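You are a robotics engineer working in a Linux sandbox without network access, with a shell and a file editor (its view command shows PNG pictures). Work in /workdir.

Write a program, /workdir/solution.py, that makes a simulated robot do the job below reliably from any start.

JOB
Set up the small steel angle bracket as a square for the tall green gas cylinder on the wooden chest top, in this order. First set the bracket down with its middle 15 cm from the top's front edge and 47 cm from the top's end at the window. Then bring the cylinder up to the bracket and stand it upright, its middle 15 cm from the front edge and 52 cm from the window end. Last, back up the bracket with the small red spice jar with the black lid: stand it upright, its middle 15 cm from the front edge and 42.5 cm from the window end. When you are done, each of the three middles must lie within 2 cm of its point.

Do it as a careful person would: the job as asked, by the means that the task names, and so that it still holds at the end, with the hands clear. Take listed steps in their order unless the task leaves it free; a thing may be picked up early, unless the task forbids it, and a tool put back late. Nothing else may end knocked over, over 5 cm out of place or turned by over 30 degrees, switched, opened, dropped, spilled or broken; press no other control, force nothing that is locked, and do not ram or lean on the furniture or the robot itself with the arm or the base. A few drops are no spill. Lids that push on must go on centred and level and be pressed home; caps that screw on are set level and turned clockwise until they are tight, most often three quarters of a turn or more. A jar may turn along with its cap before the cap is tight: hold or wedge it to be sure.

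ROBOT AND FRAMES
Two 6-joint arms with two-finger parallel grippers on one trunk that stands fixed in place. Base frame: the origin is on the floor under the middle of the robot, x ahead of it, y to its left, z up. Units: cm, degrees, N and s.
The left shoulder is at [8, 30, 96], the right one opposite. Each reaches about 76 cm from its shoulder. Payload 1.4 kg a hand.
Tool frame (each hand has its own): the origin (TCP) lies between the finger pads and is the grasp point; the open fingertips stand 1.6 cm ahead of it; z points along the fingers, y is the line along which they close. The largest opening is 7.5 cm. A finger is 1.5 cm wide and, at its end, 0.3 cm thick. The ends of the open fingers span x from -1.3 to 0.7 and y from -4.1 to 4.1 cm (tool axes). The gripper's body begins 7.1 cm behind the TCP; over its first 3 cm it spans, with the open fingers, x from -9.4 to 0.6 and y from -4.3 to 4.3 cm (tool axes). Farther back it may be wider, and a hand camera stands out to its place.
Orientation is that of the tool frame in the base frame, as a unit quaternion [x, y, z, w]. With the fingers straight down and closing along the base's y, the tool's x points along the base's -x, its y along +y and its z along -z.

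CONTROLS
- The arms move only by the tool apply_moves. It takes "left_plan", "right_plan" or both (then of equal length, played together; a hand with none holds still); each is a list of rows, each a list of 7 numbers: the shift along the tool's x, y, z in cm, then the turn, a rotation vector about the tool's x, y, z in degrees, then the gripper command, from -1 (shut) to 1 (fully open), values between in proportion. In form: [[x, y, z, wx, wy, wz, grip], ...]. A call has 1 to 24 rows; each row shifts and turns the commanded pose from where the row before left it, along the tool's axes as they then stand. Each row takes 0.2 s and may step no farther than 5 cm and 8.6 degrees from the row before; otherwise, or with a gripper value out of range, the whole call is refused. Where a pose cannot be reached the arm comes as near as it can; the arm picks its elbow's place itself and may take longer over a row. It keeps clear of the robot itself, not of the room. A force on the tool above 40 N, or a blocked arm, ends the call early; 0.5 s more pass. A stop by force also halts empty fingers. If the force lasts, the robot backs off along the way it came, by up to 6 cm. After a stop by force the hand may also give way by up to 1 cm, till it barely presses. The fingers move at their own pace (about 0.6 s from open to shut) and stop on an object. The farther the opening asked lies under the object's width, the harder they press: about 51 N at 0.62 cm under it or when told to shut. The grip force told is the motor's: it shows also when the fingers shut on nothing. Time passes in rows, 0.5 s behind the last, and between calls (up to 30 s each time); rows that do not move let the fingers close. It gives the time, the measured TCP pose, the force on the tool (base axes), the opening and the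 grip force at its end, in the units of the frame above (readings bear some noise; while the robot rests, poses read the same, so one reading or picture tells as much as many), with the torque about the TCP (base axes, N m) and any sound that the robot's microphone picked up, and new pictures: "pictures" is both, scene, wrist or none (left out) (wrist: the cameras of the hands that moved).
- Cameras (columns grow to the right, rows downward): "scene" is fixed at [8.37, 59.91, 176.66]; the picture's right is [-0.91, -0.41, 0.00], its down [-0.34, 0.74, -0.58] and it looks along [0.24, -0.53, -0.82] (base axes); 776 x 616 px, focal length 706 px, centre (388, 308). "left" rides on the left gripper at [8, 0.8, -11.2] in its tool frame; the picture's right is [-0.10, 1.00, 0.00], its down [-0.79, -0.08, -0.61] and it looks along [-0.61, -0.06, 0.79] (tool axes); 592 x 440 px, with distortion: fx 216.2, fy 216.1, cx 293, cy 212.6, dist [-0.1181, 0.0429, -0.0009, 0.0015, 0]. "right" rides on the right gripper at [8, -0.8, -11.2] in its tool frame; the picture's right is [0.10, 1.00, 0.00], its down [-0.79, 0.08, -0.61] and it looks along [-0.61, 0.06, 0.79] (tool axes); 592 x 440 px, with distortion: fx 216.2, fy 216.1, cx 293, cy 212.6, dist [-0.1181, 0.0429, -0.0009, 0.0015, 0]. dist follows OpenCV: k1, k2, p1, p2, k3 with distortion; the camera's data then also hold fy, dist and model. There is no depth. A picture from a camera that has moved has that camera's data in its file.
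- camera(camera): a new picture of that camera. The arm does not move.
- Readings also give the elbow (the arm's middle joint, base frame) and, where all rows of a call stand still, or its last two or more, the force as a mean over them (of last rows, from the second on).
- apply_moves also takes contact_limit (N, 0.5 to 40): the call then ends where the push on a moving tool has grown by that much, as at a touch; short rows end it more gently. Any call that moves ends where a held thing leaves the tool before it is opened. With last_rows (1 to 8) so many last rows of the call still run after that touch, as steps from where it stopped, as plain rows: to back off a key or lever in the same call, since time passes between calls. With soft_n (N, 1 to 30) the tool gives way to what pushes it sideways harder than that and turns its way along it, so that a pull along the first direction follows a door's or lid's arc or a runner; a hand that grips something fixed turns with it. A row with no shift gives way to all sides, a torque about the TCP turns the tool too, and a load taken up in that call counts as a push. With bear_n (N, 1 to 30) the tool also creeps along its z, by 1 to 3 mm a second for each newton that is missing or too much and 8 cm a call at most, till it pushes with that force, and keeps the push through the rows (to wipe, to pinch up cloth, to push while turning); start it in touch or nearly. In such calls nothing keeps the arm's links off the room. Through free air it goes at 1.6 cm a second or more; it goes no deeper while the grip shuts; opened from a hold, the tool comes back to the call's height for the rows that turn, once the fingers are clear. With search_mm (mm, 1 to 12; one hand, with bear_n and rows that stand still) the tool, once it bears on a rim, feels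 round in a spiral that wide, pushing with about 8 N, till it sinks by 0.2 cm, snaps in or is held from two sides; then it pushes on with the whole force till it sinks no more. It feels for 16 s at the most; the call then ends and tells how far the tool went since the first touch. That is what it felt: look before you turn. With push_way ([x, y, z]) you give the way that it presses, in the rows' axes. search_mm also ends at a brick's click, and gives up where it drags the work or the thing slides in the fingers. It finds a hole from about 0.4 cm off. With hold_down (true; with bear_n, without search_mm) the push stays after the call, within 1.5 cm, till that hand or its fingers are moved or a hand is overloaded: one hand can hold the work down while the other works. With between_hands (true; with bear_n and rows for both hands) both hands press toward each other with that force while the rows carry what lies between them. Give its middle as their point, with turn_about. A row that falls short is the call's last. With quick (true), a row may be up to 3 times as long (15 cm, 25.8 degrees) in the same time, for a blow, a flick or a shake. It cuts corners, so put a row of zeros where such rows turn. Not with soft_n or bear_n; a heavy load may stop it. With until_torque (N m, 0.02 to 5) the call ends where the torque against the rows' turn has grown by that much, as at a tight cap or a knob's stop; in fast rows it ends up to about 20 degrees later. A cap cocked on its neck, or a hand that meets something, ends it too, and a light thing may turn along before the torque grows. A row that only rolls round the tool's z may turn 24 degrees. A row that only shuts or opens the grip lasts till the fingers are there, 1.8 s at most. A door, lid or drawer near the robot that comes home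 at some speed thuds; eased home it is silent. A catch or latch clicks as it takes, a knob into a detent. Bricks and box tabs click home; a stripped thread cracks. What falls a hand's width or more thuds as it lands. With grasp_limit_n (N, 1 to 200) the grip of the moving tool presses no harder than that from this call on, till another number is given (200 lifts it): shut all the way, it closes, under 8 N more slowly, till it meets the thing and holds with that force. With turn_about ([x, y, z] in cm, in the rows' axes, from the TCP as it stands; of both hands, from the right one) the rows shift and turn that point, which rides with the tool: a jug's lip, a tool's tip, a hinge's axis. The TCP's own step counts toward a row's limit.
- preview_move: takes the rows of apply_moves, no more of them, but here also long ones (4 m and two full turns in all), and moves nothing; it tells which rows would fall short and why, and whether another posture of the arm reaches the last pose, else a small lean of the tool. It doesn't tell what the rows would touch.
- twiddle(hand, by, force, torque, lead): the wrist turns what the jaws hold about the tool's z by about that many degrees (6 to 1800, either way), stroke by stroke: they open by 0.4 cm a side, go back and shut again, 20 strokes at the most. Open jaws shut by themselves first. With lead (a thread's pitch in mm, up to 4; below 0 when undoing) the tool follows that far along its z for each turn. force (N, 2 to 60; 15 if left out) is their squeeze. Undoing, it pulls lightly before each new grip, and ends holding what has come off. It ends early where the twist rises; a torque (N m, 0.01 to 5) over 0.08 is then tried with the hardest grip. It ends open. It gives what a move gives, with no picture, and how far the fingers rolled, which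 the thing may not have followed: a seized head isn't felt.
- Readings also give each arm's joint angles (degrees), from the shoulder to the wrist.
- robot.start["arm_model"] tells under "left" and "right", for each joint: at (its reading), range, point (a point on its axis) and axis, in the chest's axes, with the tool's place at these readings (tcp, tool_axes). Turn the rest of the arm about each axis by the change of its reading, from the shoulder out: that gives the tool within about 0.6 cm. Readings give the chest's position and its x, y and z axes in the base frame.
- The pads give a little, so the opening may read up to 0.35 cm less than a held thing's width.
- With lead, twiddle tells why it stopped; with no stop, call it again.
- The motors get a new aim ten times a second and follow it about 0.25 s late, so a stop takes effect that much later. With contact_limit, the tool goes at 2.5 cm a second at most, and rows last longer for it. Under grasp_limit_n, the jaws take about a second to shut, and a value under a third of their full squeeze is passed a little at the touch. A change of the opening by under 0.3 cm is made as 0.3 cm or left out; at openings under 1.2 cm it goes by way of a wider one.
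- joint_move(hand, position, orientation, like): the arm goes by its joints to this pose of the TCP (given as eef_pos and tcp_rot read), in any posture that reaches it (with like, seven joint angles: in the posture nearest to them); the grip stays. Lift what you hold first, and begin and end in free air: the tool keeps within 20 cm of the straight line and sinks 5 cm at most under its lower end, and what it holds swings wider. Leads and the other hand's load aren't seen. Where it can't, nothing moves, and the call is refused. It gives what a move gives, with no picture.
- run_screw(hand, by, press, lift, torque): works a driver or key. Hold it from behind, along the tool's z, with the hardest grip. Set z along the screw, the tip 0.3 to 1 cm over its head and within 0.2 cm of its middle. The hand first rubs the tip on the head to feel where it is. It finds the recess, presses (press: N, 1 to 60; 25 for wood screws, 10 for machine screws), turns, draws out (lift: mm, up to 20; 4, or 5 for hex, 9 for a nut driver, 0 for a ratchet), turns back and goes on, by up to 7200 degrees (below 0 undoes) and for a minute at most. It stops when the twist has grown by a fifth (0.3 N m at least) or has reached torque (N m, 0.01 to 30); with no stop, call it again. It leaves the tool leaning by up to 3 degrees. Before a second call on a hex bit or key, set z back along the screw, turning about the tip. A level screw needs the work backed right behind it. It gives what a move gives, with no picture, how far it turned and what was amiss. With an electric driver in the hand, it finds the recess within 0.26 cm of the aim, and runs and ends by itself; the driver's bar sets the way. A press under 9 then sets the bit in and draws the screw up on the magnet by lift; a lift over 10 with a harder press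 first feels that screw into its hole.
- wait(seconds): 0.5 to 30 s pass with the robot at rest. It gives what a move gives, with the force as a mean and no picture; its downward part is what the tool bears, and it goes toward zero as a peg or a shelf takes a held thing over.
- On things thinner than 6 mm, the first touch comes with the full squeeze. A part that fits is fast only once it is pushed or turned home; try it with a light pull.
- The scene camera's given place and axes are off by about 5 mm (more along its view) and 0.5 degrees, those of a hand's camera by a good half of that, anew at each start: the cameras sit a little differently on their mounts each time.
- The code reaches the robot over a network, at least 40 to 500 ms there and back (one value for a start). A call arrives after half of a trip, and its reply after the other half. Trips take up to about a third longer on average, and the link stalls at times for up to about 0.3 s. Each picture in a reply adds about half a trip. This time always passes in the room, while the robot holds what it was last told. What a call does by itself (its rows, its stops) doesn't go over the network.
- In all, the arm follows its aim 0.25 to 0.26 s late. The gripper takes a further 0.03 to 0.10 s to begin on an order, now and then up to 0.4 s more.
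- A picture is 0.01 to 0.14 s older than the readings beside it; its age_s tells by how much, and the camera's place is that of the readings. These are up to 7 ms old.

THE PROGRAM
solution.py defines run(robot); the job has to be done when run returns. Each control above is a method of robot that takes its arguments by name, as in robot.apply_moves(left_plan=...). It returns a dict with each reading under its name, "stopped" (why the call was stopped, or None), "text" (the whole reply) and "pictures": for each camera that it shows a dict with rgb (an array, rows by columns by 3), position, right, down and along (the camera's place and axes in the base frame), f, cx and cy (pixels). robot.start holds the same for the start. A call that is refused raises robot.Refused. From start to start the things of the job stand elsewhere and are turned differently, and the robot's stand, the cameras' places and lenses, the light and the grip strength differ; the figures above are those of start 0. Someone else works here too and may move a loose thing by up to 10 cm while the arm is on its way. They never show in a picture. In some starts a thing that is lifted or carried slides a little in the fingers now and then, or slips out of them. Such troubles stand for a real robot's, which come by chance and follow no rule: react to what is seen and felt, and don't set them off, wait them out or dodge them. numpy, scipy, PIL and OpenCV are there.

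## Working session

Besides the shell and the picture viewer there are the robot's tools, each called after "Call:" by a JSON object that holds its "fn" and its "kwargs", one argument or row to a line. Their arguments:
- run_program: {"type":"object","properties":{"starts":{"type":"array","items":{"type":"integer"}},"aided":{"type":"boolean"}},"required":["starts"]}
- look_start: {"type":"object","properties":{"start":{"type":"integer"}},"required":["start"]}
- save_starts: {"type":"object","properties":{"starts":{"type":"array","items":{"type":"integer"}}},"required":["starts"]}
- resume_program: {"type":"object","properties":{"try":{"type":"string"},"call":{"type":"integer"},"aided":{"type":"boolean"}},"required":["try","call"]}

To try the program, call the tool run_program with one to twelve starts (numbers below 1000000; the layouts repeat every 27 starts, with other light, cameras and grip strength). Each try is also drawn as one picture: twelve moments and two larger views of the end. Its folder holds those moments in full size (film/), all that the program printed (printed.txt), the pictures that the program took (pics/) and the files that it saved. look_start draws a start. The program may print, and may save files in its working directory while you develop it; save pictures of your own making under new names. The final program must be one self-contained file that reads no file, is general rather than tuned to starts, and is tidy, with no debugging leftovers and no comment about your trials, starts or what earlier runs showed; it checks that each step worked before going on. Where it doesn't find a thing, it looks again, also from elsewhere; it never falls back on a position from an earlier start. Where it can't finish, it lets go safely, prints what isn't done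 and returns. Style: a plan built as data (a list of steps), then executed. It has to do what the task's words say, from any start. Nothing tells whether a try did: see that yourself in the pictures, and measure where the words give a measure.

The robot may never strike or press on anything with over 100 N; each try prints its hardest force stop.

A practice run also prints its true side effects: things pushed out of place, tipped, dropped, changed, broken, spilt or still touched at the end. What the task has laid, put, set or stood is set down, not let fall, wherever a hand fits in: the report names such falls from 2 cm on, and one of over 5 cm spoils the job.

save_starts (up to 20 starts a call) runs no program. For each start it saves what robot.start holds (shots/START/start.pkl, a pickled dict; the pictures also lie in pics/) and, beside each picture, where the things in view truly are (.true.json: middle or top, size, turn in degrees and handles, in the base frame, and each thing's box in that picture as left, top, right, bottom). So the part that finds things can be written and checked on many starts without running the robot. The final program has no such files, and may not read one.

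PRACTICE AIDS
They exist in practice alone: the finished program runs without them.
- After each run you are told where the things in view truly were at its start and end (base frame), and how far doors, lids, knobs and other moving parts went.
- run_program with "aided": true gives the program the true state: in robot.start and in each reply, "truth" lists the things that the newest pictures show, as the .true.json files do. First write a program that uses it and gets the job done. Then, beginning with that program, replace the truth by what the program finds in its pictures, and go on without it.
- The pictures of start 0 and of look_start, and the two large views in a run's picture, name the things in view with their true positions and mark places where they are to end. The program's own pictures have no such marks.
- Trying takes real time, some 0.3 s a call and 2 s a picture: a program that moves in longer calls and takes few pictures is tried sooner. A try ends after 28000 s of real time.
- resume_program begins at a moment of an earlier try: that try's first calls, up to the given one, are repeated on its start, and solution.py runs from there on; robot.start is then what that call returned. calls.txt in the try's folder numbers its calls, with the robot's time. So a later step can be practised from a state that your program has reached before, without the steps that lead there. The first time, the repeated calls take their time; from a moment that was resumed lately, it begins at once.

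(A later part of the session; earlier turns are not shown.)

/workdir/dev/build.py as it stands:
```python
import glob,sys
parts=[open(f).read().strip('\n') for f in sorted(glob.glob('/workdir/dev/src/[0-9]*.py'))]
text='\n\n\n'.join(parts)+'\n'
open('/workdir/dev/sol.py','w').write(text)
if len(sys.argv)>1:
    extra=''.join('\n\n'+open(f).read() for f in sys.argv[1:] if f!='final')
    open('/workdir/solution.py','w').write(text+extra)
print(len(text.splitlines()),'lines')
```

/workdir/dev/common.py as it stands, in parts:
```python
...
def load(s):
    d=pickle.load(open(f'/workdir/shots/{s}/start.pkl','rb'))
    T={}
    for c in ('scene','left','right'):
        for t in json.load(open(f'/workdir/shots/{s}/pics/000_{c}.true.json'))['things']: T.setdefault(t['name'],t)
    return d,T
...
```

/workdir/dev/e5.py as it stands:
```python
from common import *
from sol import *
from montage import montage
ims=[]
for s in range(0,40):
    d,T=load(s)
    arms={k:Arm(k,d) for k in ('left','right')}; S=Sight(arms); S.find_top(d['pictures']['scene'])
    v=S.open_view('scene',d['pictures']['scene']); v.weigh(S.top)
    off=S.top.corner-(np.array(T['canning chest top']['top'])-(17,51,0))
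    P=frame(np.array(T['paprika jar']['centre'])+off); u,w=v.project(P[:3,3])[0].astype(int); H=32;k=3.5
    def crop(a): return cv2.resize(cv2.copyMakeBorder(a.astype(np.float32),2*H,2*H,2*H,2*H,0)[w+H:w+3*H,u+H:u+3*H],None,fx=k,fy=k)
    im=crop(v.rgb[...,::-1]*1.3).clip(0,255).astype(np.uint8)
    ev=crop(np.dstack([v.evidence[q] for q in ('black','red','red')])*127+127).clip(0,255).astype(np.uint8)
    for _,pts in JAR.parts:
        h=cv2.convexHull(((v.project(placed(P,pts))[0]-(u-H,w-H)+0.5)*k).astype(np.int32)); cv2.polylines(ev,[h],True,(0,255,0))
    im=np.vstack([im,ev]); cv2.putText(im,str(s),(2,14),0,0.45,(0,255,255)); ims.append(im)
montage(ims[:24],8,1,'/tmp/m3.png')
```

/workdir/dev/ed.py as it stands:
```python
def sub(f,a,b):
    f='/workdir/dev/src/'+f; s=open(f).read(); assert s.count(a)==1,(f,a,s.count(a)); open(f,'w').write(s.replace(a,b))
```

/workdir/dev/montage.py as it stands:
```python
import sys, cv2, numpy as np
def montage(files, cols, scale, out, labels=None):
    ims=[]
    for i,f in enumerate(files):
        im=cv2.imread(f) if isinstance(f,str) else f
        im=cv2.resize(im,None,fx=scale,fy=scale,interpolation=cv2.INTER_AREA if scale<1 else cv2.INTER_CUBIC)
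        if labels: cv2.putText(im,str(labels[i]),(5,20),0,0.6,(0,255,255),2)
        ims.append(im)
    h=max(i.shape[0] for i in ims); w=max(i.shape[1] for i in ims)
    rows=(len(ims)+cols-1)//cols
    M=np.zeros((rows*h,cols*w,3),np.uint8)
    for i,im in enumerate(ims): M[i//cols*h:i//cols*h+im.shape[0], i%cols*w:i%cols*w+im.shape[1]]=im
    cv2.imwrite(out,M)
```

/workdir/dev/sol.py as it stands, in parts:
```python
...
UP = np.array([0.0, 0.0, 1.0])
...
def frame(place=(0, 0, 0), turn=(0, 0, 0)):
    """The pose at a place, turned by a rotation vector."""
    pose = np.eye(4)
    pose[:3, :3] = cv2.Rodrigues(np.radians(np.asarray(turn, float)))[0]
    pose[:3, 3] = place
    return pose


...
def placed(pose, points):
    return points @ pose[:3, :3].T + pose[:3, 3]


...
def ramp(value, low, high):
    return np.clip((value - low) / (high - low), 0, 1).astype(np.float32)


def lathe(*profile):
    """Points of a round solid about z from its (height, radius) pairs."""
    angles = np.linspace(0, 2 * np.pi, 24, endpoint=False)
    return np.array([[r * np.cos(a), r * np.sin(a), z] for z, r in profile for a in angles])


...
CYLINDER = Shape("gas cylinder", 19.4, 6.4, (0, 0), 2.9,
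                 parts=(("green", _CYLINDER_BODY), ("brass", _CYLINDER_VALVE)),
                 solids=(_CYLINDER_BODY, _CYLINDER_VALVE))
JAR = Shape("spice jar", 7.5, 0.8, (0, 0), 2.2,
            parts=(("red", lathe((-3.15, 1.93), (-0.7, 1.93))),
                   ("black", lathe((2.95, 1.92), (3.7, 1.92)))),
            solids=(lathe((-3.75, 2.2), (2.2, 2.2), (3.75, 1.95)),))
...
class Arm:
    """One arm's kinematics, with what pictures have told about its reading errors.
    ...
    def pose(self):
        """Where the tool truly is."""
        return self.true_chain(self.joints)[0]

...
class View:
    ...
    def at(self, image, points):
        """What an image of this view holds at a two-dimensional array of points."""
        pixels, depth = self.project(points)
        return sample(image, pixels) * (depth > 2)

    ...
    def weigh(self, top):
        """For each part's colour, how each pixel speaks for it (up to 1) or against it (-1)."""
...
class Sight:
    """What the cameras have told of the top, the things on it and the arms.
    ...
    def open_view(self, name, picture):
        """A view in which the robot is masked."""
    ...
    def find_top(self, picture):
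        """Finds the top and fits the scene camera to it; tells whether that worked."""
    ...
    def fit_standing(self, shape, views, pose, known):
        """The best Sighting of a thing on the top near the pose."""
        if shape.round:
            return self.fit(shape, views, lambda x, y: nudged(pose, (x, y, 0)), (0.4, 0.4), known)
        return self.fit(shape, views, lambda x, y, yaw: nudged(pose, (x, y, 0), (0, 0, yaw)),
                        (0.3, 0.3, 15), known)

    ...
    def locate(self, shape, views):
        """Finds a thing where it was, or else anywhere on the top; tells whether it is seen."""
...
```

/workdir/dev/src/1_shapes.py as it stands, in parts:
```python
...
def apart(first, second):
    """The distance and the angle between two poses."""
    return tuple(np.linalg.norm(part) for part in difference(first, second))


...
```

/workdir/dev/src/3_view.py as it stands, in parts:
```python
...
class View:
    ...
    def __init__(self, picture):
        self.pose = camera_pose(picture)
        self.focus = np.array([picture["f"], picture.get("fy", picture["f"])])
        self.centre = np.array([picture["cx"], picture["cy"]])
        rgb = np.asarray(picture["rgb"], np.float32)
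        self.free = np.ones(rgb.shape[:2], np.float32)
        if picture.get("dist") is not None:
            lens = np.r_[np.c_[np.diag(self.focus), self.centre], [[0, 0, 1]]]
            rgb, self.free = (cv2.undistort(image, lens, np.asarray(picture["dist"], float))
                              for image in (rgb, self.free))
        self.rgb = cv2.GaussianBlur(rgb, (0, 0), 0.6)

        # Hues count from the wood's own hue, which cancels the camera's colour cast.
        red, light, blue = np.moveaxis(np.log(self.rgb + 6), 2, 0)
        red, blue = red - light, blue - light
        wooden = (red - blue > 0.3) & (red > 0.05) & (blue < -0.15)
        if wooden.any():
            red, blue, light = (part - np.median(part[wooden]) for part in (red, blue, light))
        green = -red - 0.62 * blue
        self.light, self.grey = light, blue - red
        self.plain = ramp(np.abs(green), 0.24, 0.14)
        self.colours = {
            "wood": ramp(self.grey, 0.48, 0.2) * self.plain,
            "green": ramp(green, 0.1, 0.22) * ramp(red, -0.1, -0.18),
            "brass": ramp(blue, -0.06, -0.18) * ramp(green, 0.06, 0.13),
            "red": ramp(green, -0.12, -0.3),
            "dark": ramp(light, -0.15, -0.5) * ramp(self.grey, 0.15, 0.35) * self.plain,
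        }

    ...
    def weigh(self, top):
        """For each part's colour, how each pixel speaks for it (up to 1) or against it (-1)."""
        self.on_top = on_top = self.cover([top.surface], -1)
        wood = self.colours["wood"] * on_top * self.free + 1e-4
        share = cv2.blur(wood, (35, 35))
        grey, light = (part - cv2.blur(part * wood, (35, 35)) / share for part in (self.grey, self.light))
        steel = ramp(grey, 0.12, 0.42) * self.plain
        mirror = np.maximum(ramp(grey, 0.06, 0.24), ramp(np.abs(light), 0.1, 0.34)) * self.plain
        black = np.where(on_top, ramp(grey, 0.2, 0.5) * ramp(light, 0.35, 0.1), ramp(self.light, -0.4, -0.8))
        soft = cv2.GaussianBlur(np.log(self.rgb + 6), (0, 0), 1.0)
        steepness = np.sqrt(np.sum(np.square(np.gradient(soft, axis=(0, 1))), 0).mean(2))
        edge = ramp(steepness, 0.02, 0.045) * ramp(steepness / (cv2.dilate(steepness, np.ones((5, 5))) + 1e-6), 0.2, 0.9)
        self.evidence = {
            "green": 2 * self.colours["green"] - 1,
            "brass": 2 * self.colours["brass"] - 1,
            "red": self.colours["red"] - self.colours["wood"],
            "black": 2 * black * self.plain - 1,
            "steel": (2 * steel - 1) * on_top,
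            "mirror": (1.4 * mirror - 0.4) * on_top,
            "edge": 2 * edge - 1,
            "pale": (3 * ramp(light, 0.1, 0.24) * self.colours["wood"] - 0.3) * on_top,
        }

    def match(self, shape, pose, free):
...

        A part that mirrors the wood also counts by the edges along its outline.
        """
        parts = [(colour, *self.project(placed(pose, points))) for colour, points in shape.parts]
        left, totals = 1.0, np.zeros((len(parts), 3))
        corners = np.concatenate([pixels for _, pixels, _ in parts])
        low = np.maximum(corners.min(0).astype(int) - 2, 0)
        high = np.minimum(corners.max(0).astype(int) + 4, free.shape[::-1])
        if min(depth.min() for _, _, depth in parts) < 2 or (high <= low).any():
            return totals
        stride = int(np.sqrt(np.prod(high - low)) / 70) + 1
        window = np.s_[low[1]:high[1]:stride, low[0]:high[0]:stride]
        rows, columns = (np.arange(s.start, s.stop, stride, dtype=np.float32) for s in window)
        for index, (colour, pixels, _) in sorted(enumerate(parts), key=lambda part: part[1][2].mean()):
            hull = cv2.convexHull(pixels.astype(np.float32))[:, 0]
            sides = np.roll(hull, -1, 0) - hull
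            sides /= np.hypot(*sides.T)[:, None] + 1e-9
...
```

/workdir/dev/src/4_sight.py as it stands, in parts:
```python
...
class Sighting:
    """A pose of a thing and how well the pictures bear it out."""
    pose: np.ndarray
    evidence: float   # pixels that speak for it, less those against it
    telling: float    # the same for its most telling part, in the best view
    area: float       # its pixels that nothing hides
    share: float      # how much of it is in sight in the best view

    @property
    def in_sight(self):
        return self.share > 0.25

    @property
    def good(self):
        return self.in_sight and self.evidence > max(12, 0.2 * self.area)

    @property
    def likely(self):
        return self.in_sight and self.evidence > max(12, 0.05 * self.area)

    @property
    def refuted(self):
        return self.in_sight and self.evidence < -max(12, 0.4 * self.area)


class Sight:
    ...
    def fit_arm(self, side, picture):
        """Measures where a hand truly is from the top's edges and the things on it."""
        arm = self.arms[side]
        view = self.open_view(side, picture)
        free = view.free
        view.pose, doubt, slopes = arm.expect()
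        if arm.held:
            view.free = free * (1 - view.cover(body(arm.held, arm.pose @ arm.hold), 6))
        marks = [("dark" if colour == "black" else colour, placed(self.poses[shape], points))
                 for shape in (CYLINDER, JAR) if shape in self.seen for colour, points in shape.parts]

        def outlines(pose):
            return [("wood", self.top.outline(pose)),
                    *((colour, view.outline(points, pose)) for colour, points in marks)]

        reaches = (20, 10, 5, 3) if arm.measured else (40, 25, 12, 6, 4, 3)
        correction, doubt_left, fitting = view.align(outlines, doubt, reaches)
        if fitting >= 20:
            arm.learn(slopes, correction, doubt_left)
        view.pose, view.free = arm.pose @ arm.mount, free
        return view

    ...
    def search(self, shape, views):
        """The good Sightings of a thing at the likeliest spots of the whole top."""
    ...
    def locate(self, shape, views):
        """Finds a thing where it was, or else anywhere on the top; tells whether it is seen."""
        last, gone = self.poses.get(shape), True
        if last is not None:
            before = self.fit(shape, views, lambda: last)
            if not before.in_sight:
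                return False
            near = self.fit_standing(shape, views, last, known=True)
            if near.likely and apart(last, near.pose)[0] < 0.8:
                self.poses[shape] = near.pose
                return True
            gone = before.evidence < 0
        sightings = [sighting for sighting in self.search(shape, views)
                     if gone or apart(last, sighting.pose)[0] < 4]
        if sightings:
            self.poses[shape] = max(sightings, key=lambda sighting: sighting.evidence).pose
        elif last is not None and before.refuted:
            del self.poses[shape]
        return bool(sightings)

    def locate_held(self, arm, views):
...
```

View /tmp/m3.png

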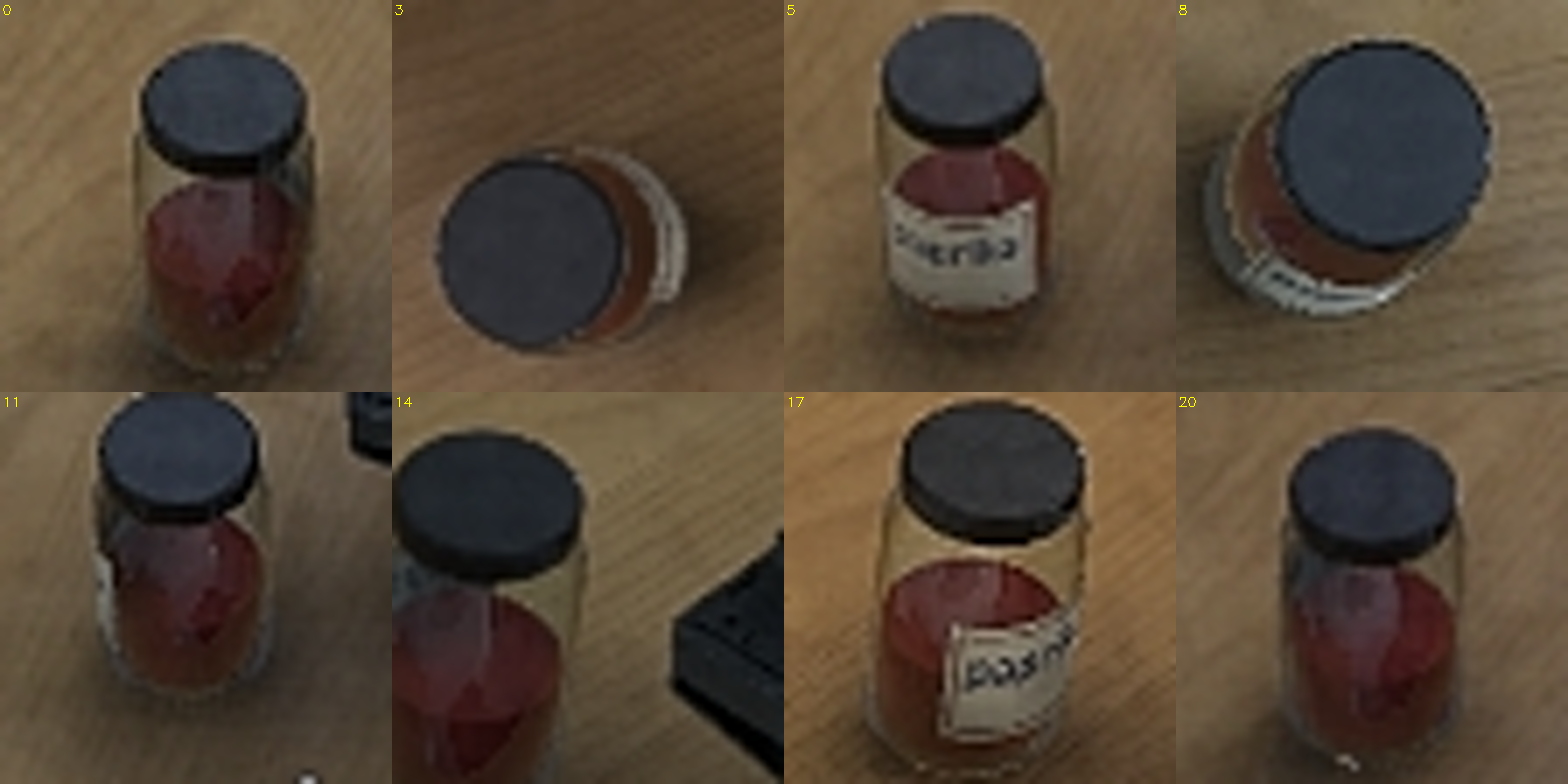

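```bash
cd /workdir/dev; export OMP_NUM_THREADS=1 OPENBLAS_NUM_THREADS=1; cat > e6.py <<'E'
from common import *
from sol import *
np.set_printoptions(precision=2,suppress=True,linewidth=220)
rows=[]
for s in range(0,40):
    d,T=load(s)
    arms={k:Arm(k,d) for k in ('left','right')}; S=Sight(arms); S.find_top(d['pictures']['scene'])
    v=S.open_view('scene',d['pictures']['scene']); v.weigh(S.top)
    off=S.top.corner-(np.array(T['canning chest top']['top'])-(17,51,0))
    c=np.array(T['paprika jar']['centre'])+off
    toward=v.pose[:3,3]-c; toward[2]=0; toward/=np.linalg.norm(toward); side=np.cross(UP,toward)
    red,light,blue=np.moveaxis(np.log(v.rgb+6),2,0); red,blue=red-light,blue-light
    ring=c-UP*3.75+np.array([[6*np.cos(a),6*np.sin(a),0] for a in np.linspace(0,6.28,40)])
    base=[np.median(v.at(q,ring[None])) for q in (red,blue,light)]
    pts=np.array([c+UP*3.7,c+UP*3.3+toward*1.92,c-UP*0.7+toward*1.0,c-UP*1.6+toward*1.93,c-UP*2.7+toward*1.93,c-UP*3.75+toward*3])
    R,B,L=[v.at(q,pts[None])[0]-b for q,b in zip((red,blue,light),base)]
    print(s,'grey',B-R,'green',-R-0.62*B,'light',L)
E
python e6.py
```

```text
0 grey [ 0.65  0.01 -0.04 -0.15 -0.24  0.07] green [ 0.04 -0.12 -0.48 -0.41 -0.15  0.01] light [-0.32 -1.3  -0.58 -0.98 -0.79 -0.42]
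1 grey [ 0.68 -0.03  0.02  0.01 -0.26 -0.02] green [-0.03 -0.44 -0.39 -0.2  -0.11 -0.01] light [-0.63 -1.18 -0.61 -0.82 -0.88 -0.25]
2 grey [ 0.66  0.36  0.56  0.02  0.2  -0.1 ] green [ 0.04 -0.1  -0.02 -0.11 -0.06 -0.01] light [-0.74 -0.97 -1.02 -0.46 -0.48 -0.69]
3 grey [ 0.66  0.31  0.51  0.36  0.39 -0.05] green [ 0.01 -0.07 -0.04  0.03  0.05  0.03] light [-0.59 -0.67 -0.84  0.03  0.2  -0.66]
4 grey [ 0.66  0.06  0.31  0.36  0.29 -0.04] green [-0.01 -0.12 -0.07  0.04  0.04 -0.01] light [-0.52 -0.8  -0.72 -0.03 -0.18 -0.41]
5 grey [ 0.63 -0.    0.27  0.32 -0.07 -0.02] green [-0.02 -0.2  -0.01  0.04 -0.06  0.01] light [-0.27 -1.46  0.02  0.14 -0.62 -0.23]
6 grey [ 0.63  0.33 -0.07 -0.39 -0.32  0.04] green [-0.01 -0.13 -0.5  -0.43 -0.25 -0.04] light [ 0.03 -1.24 -0.57 -0.98 -0.82 -0.51]
7 grey [0.67 0.64 0.62 0.63 0.64 0.62] green [0.01 0.03 0.04 0.02 0.01 0.  ] light [-0.61 -0.55 -0.5  -0.46 -0.46 -0.34]
8 grey [ 0.67  0.11  0.01  0.26  0.33 -0.08] green [ 0.02 -0.21 -0.27  0.01  0.02  0.  ] light [-0.59 -1.08 -1.05 -0.25 -0.22 -0.51]
9 grey [ 0.68  0.09  0.1  -0.09 -0.31 -0.06] green [-0.   -0.11 -0.43 -0.53 -0.19 -0.03] light [-0.59 -1.45 -0.53 -0.95 -0.84 -0.33]
10 grey [ 0.57  0.09 -0.24 -0.26  0.06 -0.07] green [-0.01 -0.26 -0.56 -0.15 -0.09 -0.01] light [-0.18 -0.94 -0.79 -0.61 -0.55 -0.4 ]
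11 grey [ 0.67  0.2   0.02 -0.3  -0.3  -0.02] green [ 0.02 -0.21 -0.49 -0.43 -0.23  0.01] light [-0.3  -1.54 -0.67 -0.98 -0.84 -0.3 ]
12 grey [ 0.67 -0.04 -0.11 -0.17  0.21  0.05] green [ 0.   -0.29 -0.57 -0.12 -0.08 -0.02] light [-0.46 -1.4  -0.87 -0.58 -0.55 -0.35]
13 grey [ 0.66 -0.05  0.39  0.34 -0.19  0.04] green [ 0.01  0.01  0.02  0.04 -0.18 -0.02] light [-0.45 -1.18 -0.12 -0.03 -0.98 -0.23]
14 grey [ 0.7   0.43 -0.12 -0.32 -0.31  0.03] green [ 0.01 -0.03 -0.66 -0.79 -0.35 -0.01] light [-0.56 -1.41 -0.74 -1.24 -0.9  -0.2 ]
15 grey [0.71 0.29 0.71 0.13 0.1  0.03] green [ 0.02 -0.15  0.01 -0.14 -0.13 -0.02] light [-0.92 -0.71 -0.87 -0.47 -0.45 -0.05]
16 grey [ 0.65  0.3  -0.06 -0.16 -0.34  0.01] green [ 0.   -0.15 -0.54 -0.45 -0.29 -0.  ] light [-0.12 -0.92 -0.45 -0.8  -0.75 -0.27]
17 grey [ 0.69  0.23  0.41  0.41 -0.15  0.04] green [ 0.01 -0.06  0.01  0.02 -0.17 -0.03] light [-0.6  -1.44  0.16  0.05 -0.93 -0.38]
18 grey [ 0.58  0.12  0.16  0.31  0.32 -0.05] green [ 0.02 -0.11 -0.09  0.05  0.05  0.02] light [-0.22 -0.75 -0.75  0.18  0.25 -0.42]
19 grey [ 0.65  0.15  0.37  0.32 -0.24  0.08] green [ 0.01  0.03  0.02  0.05 -0.2  -0.02] light [-0.4  -1.31  0.06  0.03 -1.16 -0.4 ]
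20 grey [ 0.66  0.12 -0.01 -0.21 -0.26 -0.02] green [-0.   -0.22 -0.51 -0.52 -0.24  0.02] light [-0.48 -1.32 -0.63 -1.07 -0.85 -0.29]
21 grey [ 0.62  0.2  -0.03 -0.26 -0.34  0.05] green [ 0.03 -0.15 -0.51 -0.55 -0.27 -0.03] light [-0.09 -1.25 -0.58 -1.04 -0.88 -0.38]
22 grey [ 0.61  0.18  0.15  0.08 -0.1   0.49] green [ 0.04 -0.22 -0.16 -0.06 -0.09  0.04] light [-0.35 -1.45 -0.2  -0.43 -0.67  0.59]
23 grey [ 0.58  0.06 -0.42 -0.32  0.13  0.03] green [-0.01 -0.29 -0.54 -0.1  -0.06  0.01] light [-0.04 -0.94 -0.85 -0.61 -0.57 -0.41]
24 grey [ 0.64  0.17 -0.08 -0.28 -0.22  0.02] green [ 0.   -0.21 -0.56 -0.36 -0.17 -0.01] light [-0.17 -1.43 -0.55 -0.86 -0.7  -0.34]
25 grey [ 0.68 -0.   -0.16 -0.17  0.25  0.09] green [ 0.   -0.33 -0.64 -0.13 -0.08 -0.04] light [-0.45 -1.13 -0.9  -0.67 -0.58 -0.3 ]
26 grey [ 0.66  0.23 -0.08  0.33  0.28 -0.02] green [-0.01 -0.24 -0.66  0.07  0.02 -0.02] light [-0.5  -0.94 -1.3   0.05 -0.26 -0.32]
27 grey [ 0.7  -0.01  0.34 -0.01  0.12 -0.11] green [ 0.02 -0.27 -0.14 -0.09 -0.07  0.01] light [-0.83 -0.96 -1.03 -0.27 -0.37 -0.31]
28 grey [ 0.68  0.15 -0.08  0.38  0.35 -0.06] green [ 0.01 -0.17 -0.32  0.05  0.04  0.01] light [-0.73 -1.2  -1.05 -0.28 -0.17 -0.28]
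29 grey [ 0.62  0.16  0.35  0.34 -0.03  0.03] green [ 0.   -0.29  0.06  0.08 -0.07  0.01] light [-0.09 -1.18  0.37  0.31 -0.52 -0.42]
30 grey [ 0.64  0.11  0.39  0.35 -0.08  0.01] green [ 0.03 -0.23  0.05  0.07 -0.03 -0.02] light [-0.35 -0.71  0.34  0.14 -0.61 -0.2 ]
31 grey [ 0.7   0.1  -0.11 -0.    0.27 -0.  ] green [ 0.02 -0.17 -0.3  -0.09 -0.07 -0.02] light [-0.67 -1.05 -0.9  -0.4  -0.48 -0.24]
32 grey [ 0.68  0.16  0.4   0.35 -0.07 -0.05] green [-0.02  0.04  0.04  0.06 -0.11  0.01] light [-0.58 -1.33  0.13  0.06 -0.81 -0.41]
33 grey [ 0.61  0.12 -0.13 -0.26  0.1  -0.03] green [ 0.01 -0.31 -0.54 -0.11 -0.08 -0.  ] light [-0.21 -0.97 -0.65 -0.58 -0.53 -0.3 ]
34 grey [ 0.68  0.21 -0.2  -0.18 -0.34 -0.01] green [-0.01 -0.16 -0.69 -0.57 -0.36 -0.01] light [-0.35 -1.6  -0.7  -1.   -0.92 -0.17]
35 grey [ 0.71  0.16 -0.17  0.39  0.34 -0.04] green [ 0.   -0.18 -0.3   0.02  0.01 -0.01] light [-0.67 -1.09 -0.98 -0.22 -0.13 -0.34]
36 grey [ 0.69  0.12 -0.13 -0.24  0.23 -0.06] green [ 0.02 -0.25 -0.6  -0.14 -0.12  0.02] light [-0.81 -1.24 -0.91 -0.5  -0.43 -0.31]
37 grey [ 0.67  0.08  0.6   0.08  0.09 -0.04] green [ 0.03 -0.33 -0.03 -0.16 -0.12  0.  ] light [-0.59 -0.77 -0.81 -0.5  -0.52 -0.53]
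38 grey [0.68 0.11 0.63 0.06 0.21 0.61] green [ 0.03 -0.29  0.   -0.14 -0.07  0.02] light [-0.88 -0.96 -0.99 -0.18 -0.12 -0.63]
39 grey [ 0.67  0.24 -0.12 -0.29 -0.24  0.05] green [ 0.02 -0.28 -0.64 -0.52 -0.21 -0.02] light [-0.4  -1.15 -0.8  -1.11 -0.85 -0.26]
```

```bash
cd /workdir/dev; export OMP_NUM_THREADS=1 OPENBLAS_NUM_THREADS=1; cp -r src src_bak_0640; python - <<'E'
from ed import sub
sub('1_shapes.py','''("black", lathe((2.95, 1.92), (3.7, 1.92)))),''','''("black", lathe((3.6, 1.85), (3.7, 1.85)))),''')
sub('3_view.py','''"red": self.colours["red"] - self.colours["wood"],''','''"red": self.colours["red"] - bare,''')
sub('3_view.py','''        steel = ramp(grey, 0.12, 0.42) * self.plain
''','''        bare = ramp(np.abs(grey), 0.22, 0.1) * ramp(light, -0.6, -0.3) * self.plain
        steel = ramp(grey, 0.12, 0.42) * self.plain
''')
E
python build.py; cat > e7.py <<'E'
from common import *
from sol import *
from multiprocessing import Pool
np.set_printoptions(precision=2,suppress=True,linewidth=220)
def one(s):
    d,T=load(s)
    arms={k:Arm(k,d) for k in ('left','right')}; S=Sight(arms); S.find_top(d['pictures']['scene'])
    v=S.open_view('scene',d['pictures']['scene']); v.weigh(S.top)
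    off=S.top.corner-(np.array(T['canning chest top']['top'])-(17,51,0))
    S.locate(CYLINDER,[v]); ok=S.locate(JAR,[v])
    P=frame(np.array(T['paprika jar']['centre'])+off)
    g=S.fit_standing(JAR,[v],P,False)
    e=(S.poses[JAR]-P)[:2,3] if ok else np.full(2,np.nan)
    ce=S.poses[CYLINDER][:2,3]-off[:2]-T['soda gas cylinder']['centre'][:2] if CYLINDER in S.poses else np.full(2,np.nan)
    return s,*e,*(g.pose-P)[:2,3],g.evidence/(g.area+1),g.telling,g.share,*ce
if __name__=='__main__':
    cv2.setNumThreads(1)
    with Pool(2) as p: R=np.array(p.map(one,range(40)))
    if '-v' in sys.argv: print(R)
    ok=R[:,7]>0.5
    print('mean',np.nanmean(R[ok],0)[1:],'\nstd ',np.nanstd(R[ok],0)[1:],'lost',R[np.isnan(R[:,1]),0])
E
python e7.py -v
```

```text
1234 lines
[[  0.    -0.01  -0.13   0.02  -0.17   0.81 379.45   1.     0.02  -0.12]
 [  1.    -0.05  -0.12  -0.03  -0.16   0.64 293.19   1.     0.01  -0.17]
 [  2.    -0.07   0.1   -0.06   0.1    0.74  61.18   1.    -0.01   0.15]
 [  3.      nan    nan  -0.02   0.01   0.68  10.82   1.    -0.02   0.05]
 [  4.      nan    nan  -0.09  -0.17   0.66   2.08   1.    -0.13  -0.15]
 [  5.    -0.07   0.02  -0.05  -0.03   0.51 140.96   1.    -0.14   0.08]
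 [  6.     0.06  -0.18   0.07  -0.23   0.86 406.61   0.62   0.05   0.15]
 [  7.      nan    nan   0.     0.     0.     0.     0.    -0.22  -0.04]
 [  8.    -0.06  -0.05  -0.06  -0.07   0.71  79.81   1.    -0.    -0.05]
 [  9.    -0.11   0.1   -0.09   0.06   0.79 464.39   1.      nan    nan]
 [ 10.      nan    nan   0.     0.     0.     0.     0.    -0.04   0.  ]
 [ 11.    -0.08   0.04  -0.07   0.     0.81 353.01   1.    -0.09   0.02]
 [ 12.    -0.05  -0.01  -0.04  -0.03   0.74 240.83   1.     0.01  -0.  ]
 [ 13.    -0.05  -0.07  -0.02  -0.13   0.51 160.5    1.    -0.01  -0.06]
 [ 14.    -0.1    0.06  -0.07   0.02   0.83 563.5    1.      nan    nan]
 [ 15.      nan    nan   0.01   0.05   0.86   2.12   1.    -0.01   0.08]
 [ 16.    -0.09   0.02  -0.07  -0.03   0.82 404.01   1.    -0.08  -0.03]
 [ 17.    -0.16   0.13  -0.13   0.08   0.59 273.56   1.    -0.18   0.04]
 [ 18.      nan    nan   0.     0.     0.     0.     0.     0.1    0.09]
 [ 19.    -0.05  -0.    -0.02  -0.06   0.49 128.7    1.     0.     0.03]
 [ 20.    -0.09  -0.05  -0.05  -0.11   0.89 461.01   1.    -0.04  -0.07]
 [ 21.    -0.05  -0.02  -0.04  -0.07   0.87 403.9    1.    -0.05  -0.12]
 [ 22.    -0.14   0.06  -0.11   0.03   0.64 243.61   1.    -0.16   0.05]
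 [ 23.      nan    nan  -0.04  -0.79   0.38  11.64   0.03   0.06  -0.04]
 [ 24.    -0.16   0.11  -0.15   0.07   0.78 346.49   1.    -0.19   0.05]
 [ 25.    -0.08  -0.06  -0.08  -0.07   0.74 307.37   0.96  -0.04  -0.12]
 [ 26.    -0.05  -0.03  -0.02  -0.04   0.68 233.05   1.     0.04  -0.07]
 [ 27.    -0.01  -0.04  -0.01  -0.04   0.71  54.83   0.97  -0.01   0.02]
 [ 28.    -0.04   0.08  -0.03   0.05   0.72 119.44   1.     0.05   0.08]
 [ 29.    -0.07  -0.03  -0.05  -0.07   0.57 170.13   1.    -0.09  -0.02]
 [ 30.     0.04  -0.26   0.06  -0.3    0.61 229.78   1.     0.13  -0.24]
 [ 31.    -0.08  -0.11  -0.07  -0.13   0.75 136.65   1.    -0.03  -0.04]
 [ 32.    -0.13   0.13  -0.1    0.08   0.45 144.82   1.    -0.14   0.07]
 [ 33.      nan    nan   0.18  -0.82   0.8   69.88   0.13  -0.06  -0.13]
 [ 34.     0.05   0.     0.07  -0.06   0.9  292.88   0.4   -0.12   0.13]
 [ 35.    -0.07  -0.03  -0.06  -0.04   0.71 127.71   1.     0.01   0.  ]
 [ 36.    -0.06   0.04  -0.03   0.03   0.74 267.7    1.     0.08   0.16]
 [ 37.      nan    nan   0.     0.     0.     0.     0.     0.09   0.07]
 [ 38.      nan    nan   0.01  -0.02   0.93  -0.26   0.62  -0.03   0.05]
 [ 39.    -0.05  -0.15  -0.02  -0.19   0.89 500.78   1.    -0.05  -0.17]]
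mean [ -0.07  -0.02  -0.04  -0.05   0.72 233.69   0.97  -0.04  -0.01] 
std  [  0.05   0.09   0.05   0.1    0.12 155.77   0.09   0.08   0.1 ] lost [ 3.  4.  7. 10. 15. 18. 23. 33. 37. 38.]
```

```bash
cd /workdir/dev; export OMP_NUM_THREADS=1 OPENBLAS_NUM_THREADS=1; python - <<'E'
from ed import sub
sub('3_view.py','''"red": ramp(green, -0.12, -0.3),''','''"red": ramp(green, -0.08, -0.22),
            "black": ramp(self.grey, 0.25, 0.5) * self.plain,''')
sub('4_sight.py','''        marks = [("dark" if colour == "black" else colour, placed(self.poses[shape], points))
                 for shape in (CYLINDER, JAR) if shape in self.seen for colour, points in shape.parts]
''','''        marks = [(colour, placed(self.poses[shape], points)) for shape in (CYLINDER, JAR)
                 if shape in self.seen for colour, points in shape.parts if colour != "red"]
''')
E
python build.py; python e7.py; time python replay.py 011_start3 011_start5 011_start8 011_start11
```

```text
1235 lines
mean [ -0.06  -0.02  -0.04  -0.05   0.76 271.72   0.97  -0.04  -0.01] 
std  [  0.05   0.09   0.05   0.09   0.12 160.69   0.09   0.08   0.1 ] lost [ 7. 15. 18. 23. 33. 37. 38.]
011_start3 gas cylinder:0.29 spice jar:0.27 angle bracket:0.51
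# 46 cyli [-0.03  0.03  0.00] jar?[ 0.02 -0.12  0.05] brac*[ 0.21 -0.15  0.13] y   1 lean 0.1/0
# 81 cyli [-0.04 -0.05  0.00] jar [-0.02 -0.22  0.05] brac [-0.12  0.48  0.00] y-122
# 85 cyli [-0.03 -0.06  0.00] jar*[-0.01 -0.03 -0.05] lean 2.0/0 brac [-0.10  0.50  0.00] y-121
# 87 cyli [-0.03 -0.08  0.00] jar*[ 0.06 -0.07 -0.02] lean 2.0/0 brac [ 0.19  0.40  0.00] y-123
# 89 cyli [-0.01 -0.03  0.00] jar*[ 0.02  0.03 -0.06] lean 2.0/0 brac [-0.03 -0.09  0.00] y -99
# 91 cyli [ 0.00 -0.02  0.00] jar*[ 0.03 -0.05 -0.07] lean 1.8/0 brac [-0.01 -0.32  0.00] y-103
# 96 cyli [ 0.02 -0.05  0.00] jar [-0.03 -0.08  0.05] brac [ 0.05 -0.01  0.00] y-177
011_start5 gas cylinder:0.08 spice jar:0.29 angle bracket:0.20
# 65 cyli [-0.02  0.05  0.00] jar?[-0.05 -0.07  0.05] brac [ 0.10  0.02  0.00] y  -4
# 69 cyli [-0.04  0.06  0.00] jar?[-0.12  0.26  0.05] brac [ 0.16 -0.04  0.00] y   1
011_start8 gas cylinder:0.28 spice jar:0.23 angle bracket:0.33
# 29 cyli [-0.10  0.03  0.00] jar?LOST brac [-0.06  0.09  0.00] y  -2
# 31 cyli [-0.06  0.01  0.00] jar?LOST brac [-0.07  0.16  0.00] y  -1
# 35 cyli [-0.05  0.01  0.00] jar?LOST brac*[-0.02  0.15 -0.01] y   0 lean 0.3/0
# 75 cyli [-0.02 -0.08  0.00] jar?[-0.08 -0.06  0.05] brac [ 0.07  0.12  0.00] y  -3
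011_start11 gas cylinder:0.27 spice jar:0.45 angle bracket:0.38
# 41 cyli [-0.15  0.16  0.00] jar?LOST brac*[-0.20  0.32  0.02] y   2 lean 0.1/0
real	0m20.059s
user	0m38.229s
sys	0m1.034s
```

```bash
cd /workdir/dev; export OMP_NUM_THREADS=1 OPENBLAS_NUM_THREADS=1; sed -i 's/if not(-H/if not(-H/' e4.py; H=130 python e4.py jar 011_start8:29,75 011_start11:41 011_start5:65,69 011_start3:46,85
```

```text
(no output)
```

View /tmp/m3.png

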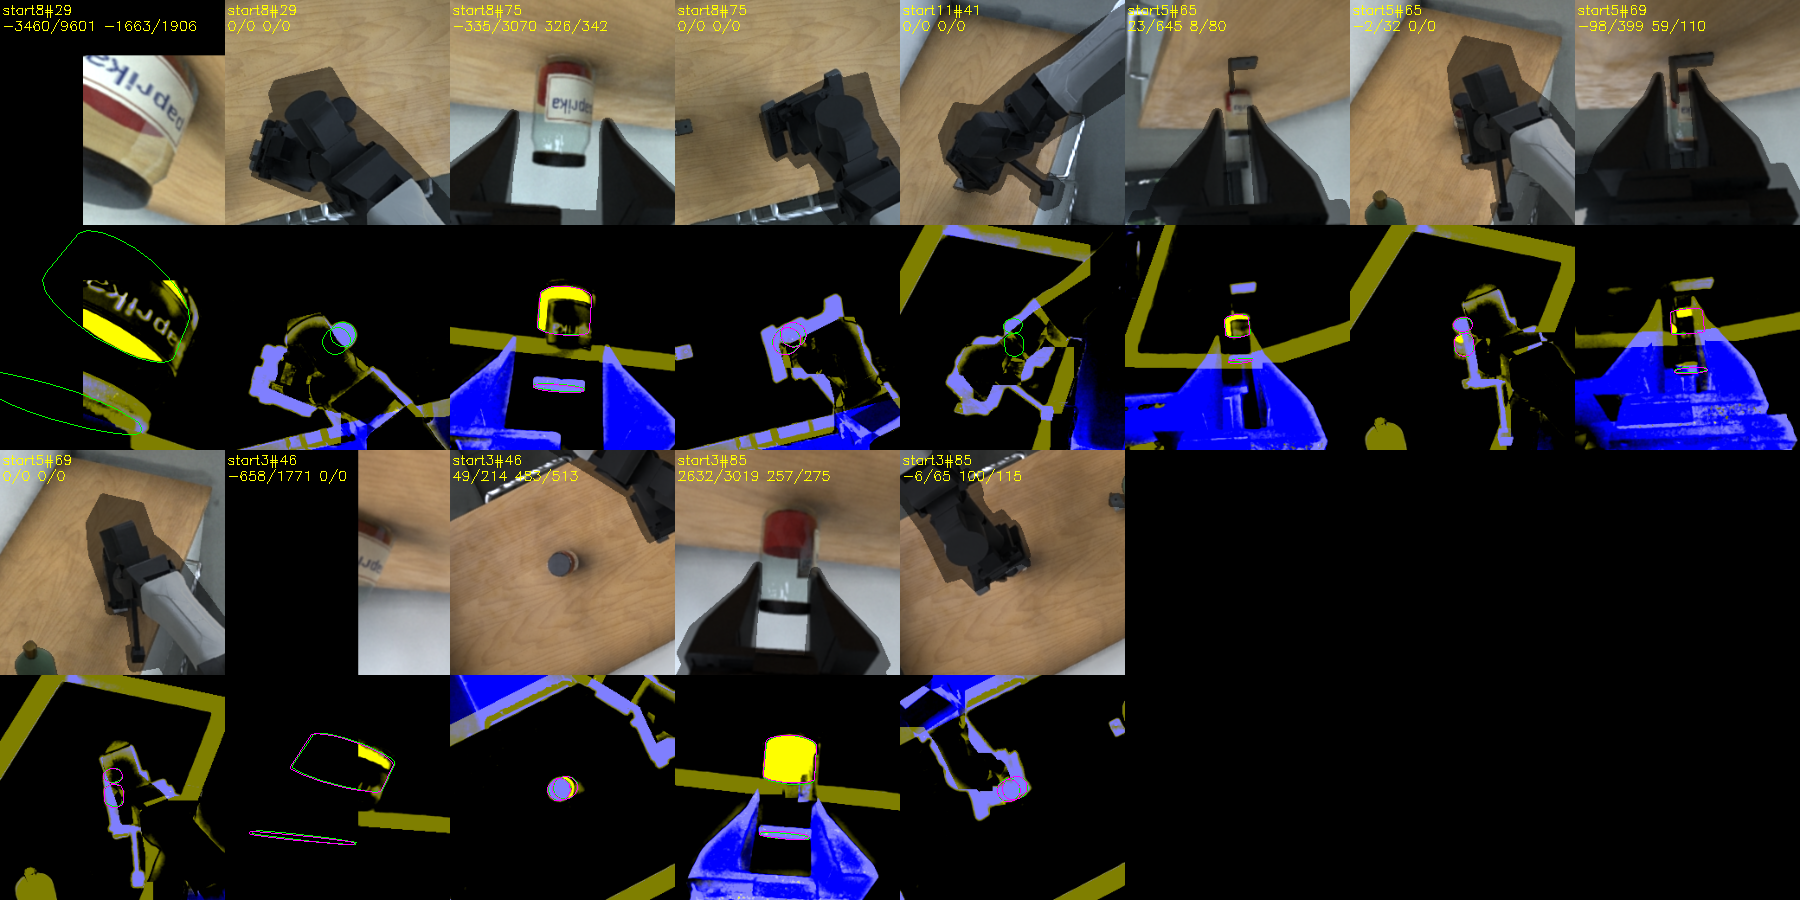

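```bash
cd /workdir/dev; export OMP_NUM_THREADS=1 OPENBLAS_NUM_THREADS=1; python - <<'E'
from ed import sub
sub('1_shapes.py','''("black", lathe((3.6, 1.85), (3.7, 1.85)))),''','''("lid", lathe((3.0, 1.88), (3.7, 1.88)))),''')
sub('3_view.py','''"red": self.colours["red"] - bare,''','''"red": 1.2 * self.colours["red"] - 0.2,''')
sub('3_view.py','''        bare = ramp(np.abs(grey), 0.22, 0.1) * ramp(light, -0.6, -0.3) * self.plain
''','')
sub('3_view.py','''            "red": ramp(green, -0.08, -0.22),
            "black": ramp(self.grey, 0.25, 0.5) * self.plain,
''','''            "red": ramp(green, -0.08, -0.22) * (1 - black),
            "lid": np.maximum(black, ramp(self.grey, 0.3, 0.55) * ramp(light, 0.3, 0.05) * self.plain),
''')
sub('3_view.py','''        self.colours = {
''','''        black = ramp(light + np.maximum(red, 0), -0.7, -1.1) * ramp(green, 0.22, 0.1)
        self.colours = {
''')
sub('3_view.py','''        black = np.where(on_top, ramp(grey, 0.2, 0.5) * ramp(light, 0.35, 0.1), ramp(self.light, -0.4, -0.8))
''','''        lid = self.colours["lid"] * np.maximum(on_top, ramp(self.light, -0.3, -0.7))
''')
sub('3_view.py','''"black": 2 * black * self.plain - 1,''','''"lid": 2 * lid - 1,''')
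sub('3_view.py','''if min(depth.min() for _, _, depth in parts) < 2 or''','''if min(depth.min() for _, _, depth in parts) < 7 or''')
sub('4_sight.py','''
    @property
    def refuted(self):
        return self.in_sight and self.evidence < -max(12, 0.4 * self.area)
''','')
sub('4_sight.py','''        sightings = [sighting for sighting in self.search(shape, views)
                     if gone or apart(last, sighting.pose)[0] < 4]
        if sightings:
            self.poses[shape] = max(sightings, key=lambda sighting: sighting.evidence).pose
        elif last is not None and before.refuted:
            del self.poses[shape]
        return bool(sightings)
''','''        sightings = [sighting for sighting in self.search(shape, views)
                     if gone or apart(last, sighting.pose)[0] < 4]
        if sightings:
            best = max(sightings, key=lambda sighting: sighting.evidence).pose
            if gone or apart(last, best)[0] > 0.8:
                self.poses[shape] = best
        return bool(sightings)
''')
E
sed -i "s/('black','red','red')/('lid','red','red')/" e4.py; sed -i "s/('black','red','red')/('lid','red','red')/" e5.py
python build.py; python e7.py; time python replay.py 011_start3 011_start5 011_start8 011_start11
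```

```text
1231 lines
mean [ -0.07  -0.03  -0.04  -0.05   0.74 247.71   0.97  -0.04  -0.01] 
std  [  0.05   0.09   0.04   0.09   0.13 154.86   0.09   0.08   0.1 ] lost [ 2.  3.  4.  7.  8. 10. 15. 18. 23. 27. 28. 33. 37. 38.]
011_start3 gas cylinder:0.30 spice jar:0.25 angle bracket:0.32

011_start5 gas cylinder:0.08 spice jar:0.20 angle bracket:0.21
#100 cyli [-0.02  0.06  0.00] jar?[ 0.03  0.05  0.05] brac [ 0.13  0.05  0.00] y   1
011_start8 gas cylinder:0.74 spice jar:0.18 angle bracket:0.30
# 29 cyli [-0.09  0.04  0.00] jar?[-0.16 -0.01  0.05] brac [-0.04  0.10  0.00] y  -2
# 59 cyli*[-0.42  0.31  0.53] lean 0.7/1 jar [-0.07 -0.04  0.05] brac [-0.06 -0.19  0.00] y   4
011_start11 gas cylinder:0.74 spice jar:0.51 angle bracket:0.33
# 41 cyli [-0.15  0.17  0.00] jar?[ 0.03  0.12  0.05] brac*[-0.20  0.27  0.02] y   2 lean 0.1/0
# 63 cyli*[-0.38  0.26  0.58] lean 0.9/2 jar [-0.25 -0.44  0.05] brac [-0.27  0.04  0.00] y  -1
real	0m18.372s
user	0m34.599s
sys	0m0.962s
```

```bash
cd /workdir/dev; export OMP_NUM_THREADS=1 OPENBLAS_NUM_THREADS=1; python replay.py -v 011_start8 011_start11 | grep -E "cyli\*|start"; H=200 python e4.py cyl 011_start8:57,59,61 011_start11:63
```

```text
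011_start8 gas cylinder:0.74 spice jar:0.18 angle bracket:0.30
# 57 cyli*[ 0.00  0.20  0.11] lean 0.3/0 jar [-0.07 -0.03  0.05] brac [ 0.01  0.19  0.00] y   2
# 59 cyli*[-0.42  0.31  0.53] lean 0.7/1 jar [-0.07 -0.04  0.05] brac [-0.06 -0.19  0.00] y   4
# 61 cyli*[-0.22  0.19  0.28] lean 1.1/0 jar [-0.03 -0.02  0.05] brac [ 0.08 -0.07  0.00] y  -1
# 63 cyli*[-0.15  0.23  0.18] lean 0.6/0 jar [-0.00  0.00  0.05] brac [ 0.11  0.07  0.00] y  -1
011_start11 gas cylinder:0.74 spice jar:0.51 angle bracket:0.33
# 57 cyli*[-0.18  0.21  0.05] lean 0.7/0 jar [-0.23  0.11  0.05] brac [-0.08 -0.15  0.00] y   1
# 59 cyli*[-0.03  0.12  0.14] lean 1.0/2 jar [-0.23  0.11  0.05] brac [-0.01 -0.17  0.00] y   1
# 61 cyli*[-0.04  0.07  0.14] lean 0.1/3 jar [-0.23  0.11  0.05] brac [ 0.00 -0.14  0.00] y   0
# 63 cyli*[-0.38  0.26  0.58] lean 0.9/2 jar [-0.25 -0.44  0.05] brac [-0.27  0.04  0.00] y  -1
# 65 cyli*[-0.23  0.23  0.35] lean 0.2/3 jar [-0.21 -0.07  0.05] brac [ 0.09 -0.14  0.00] y   1
```

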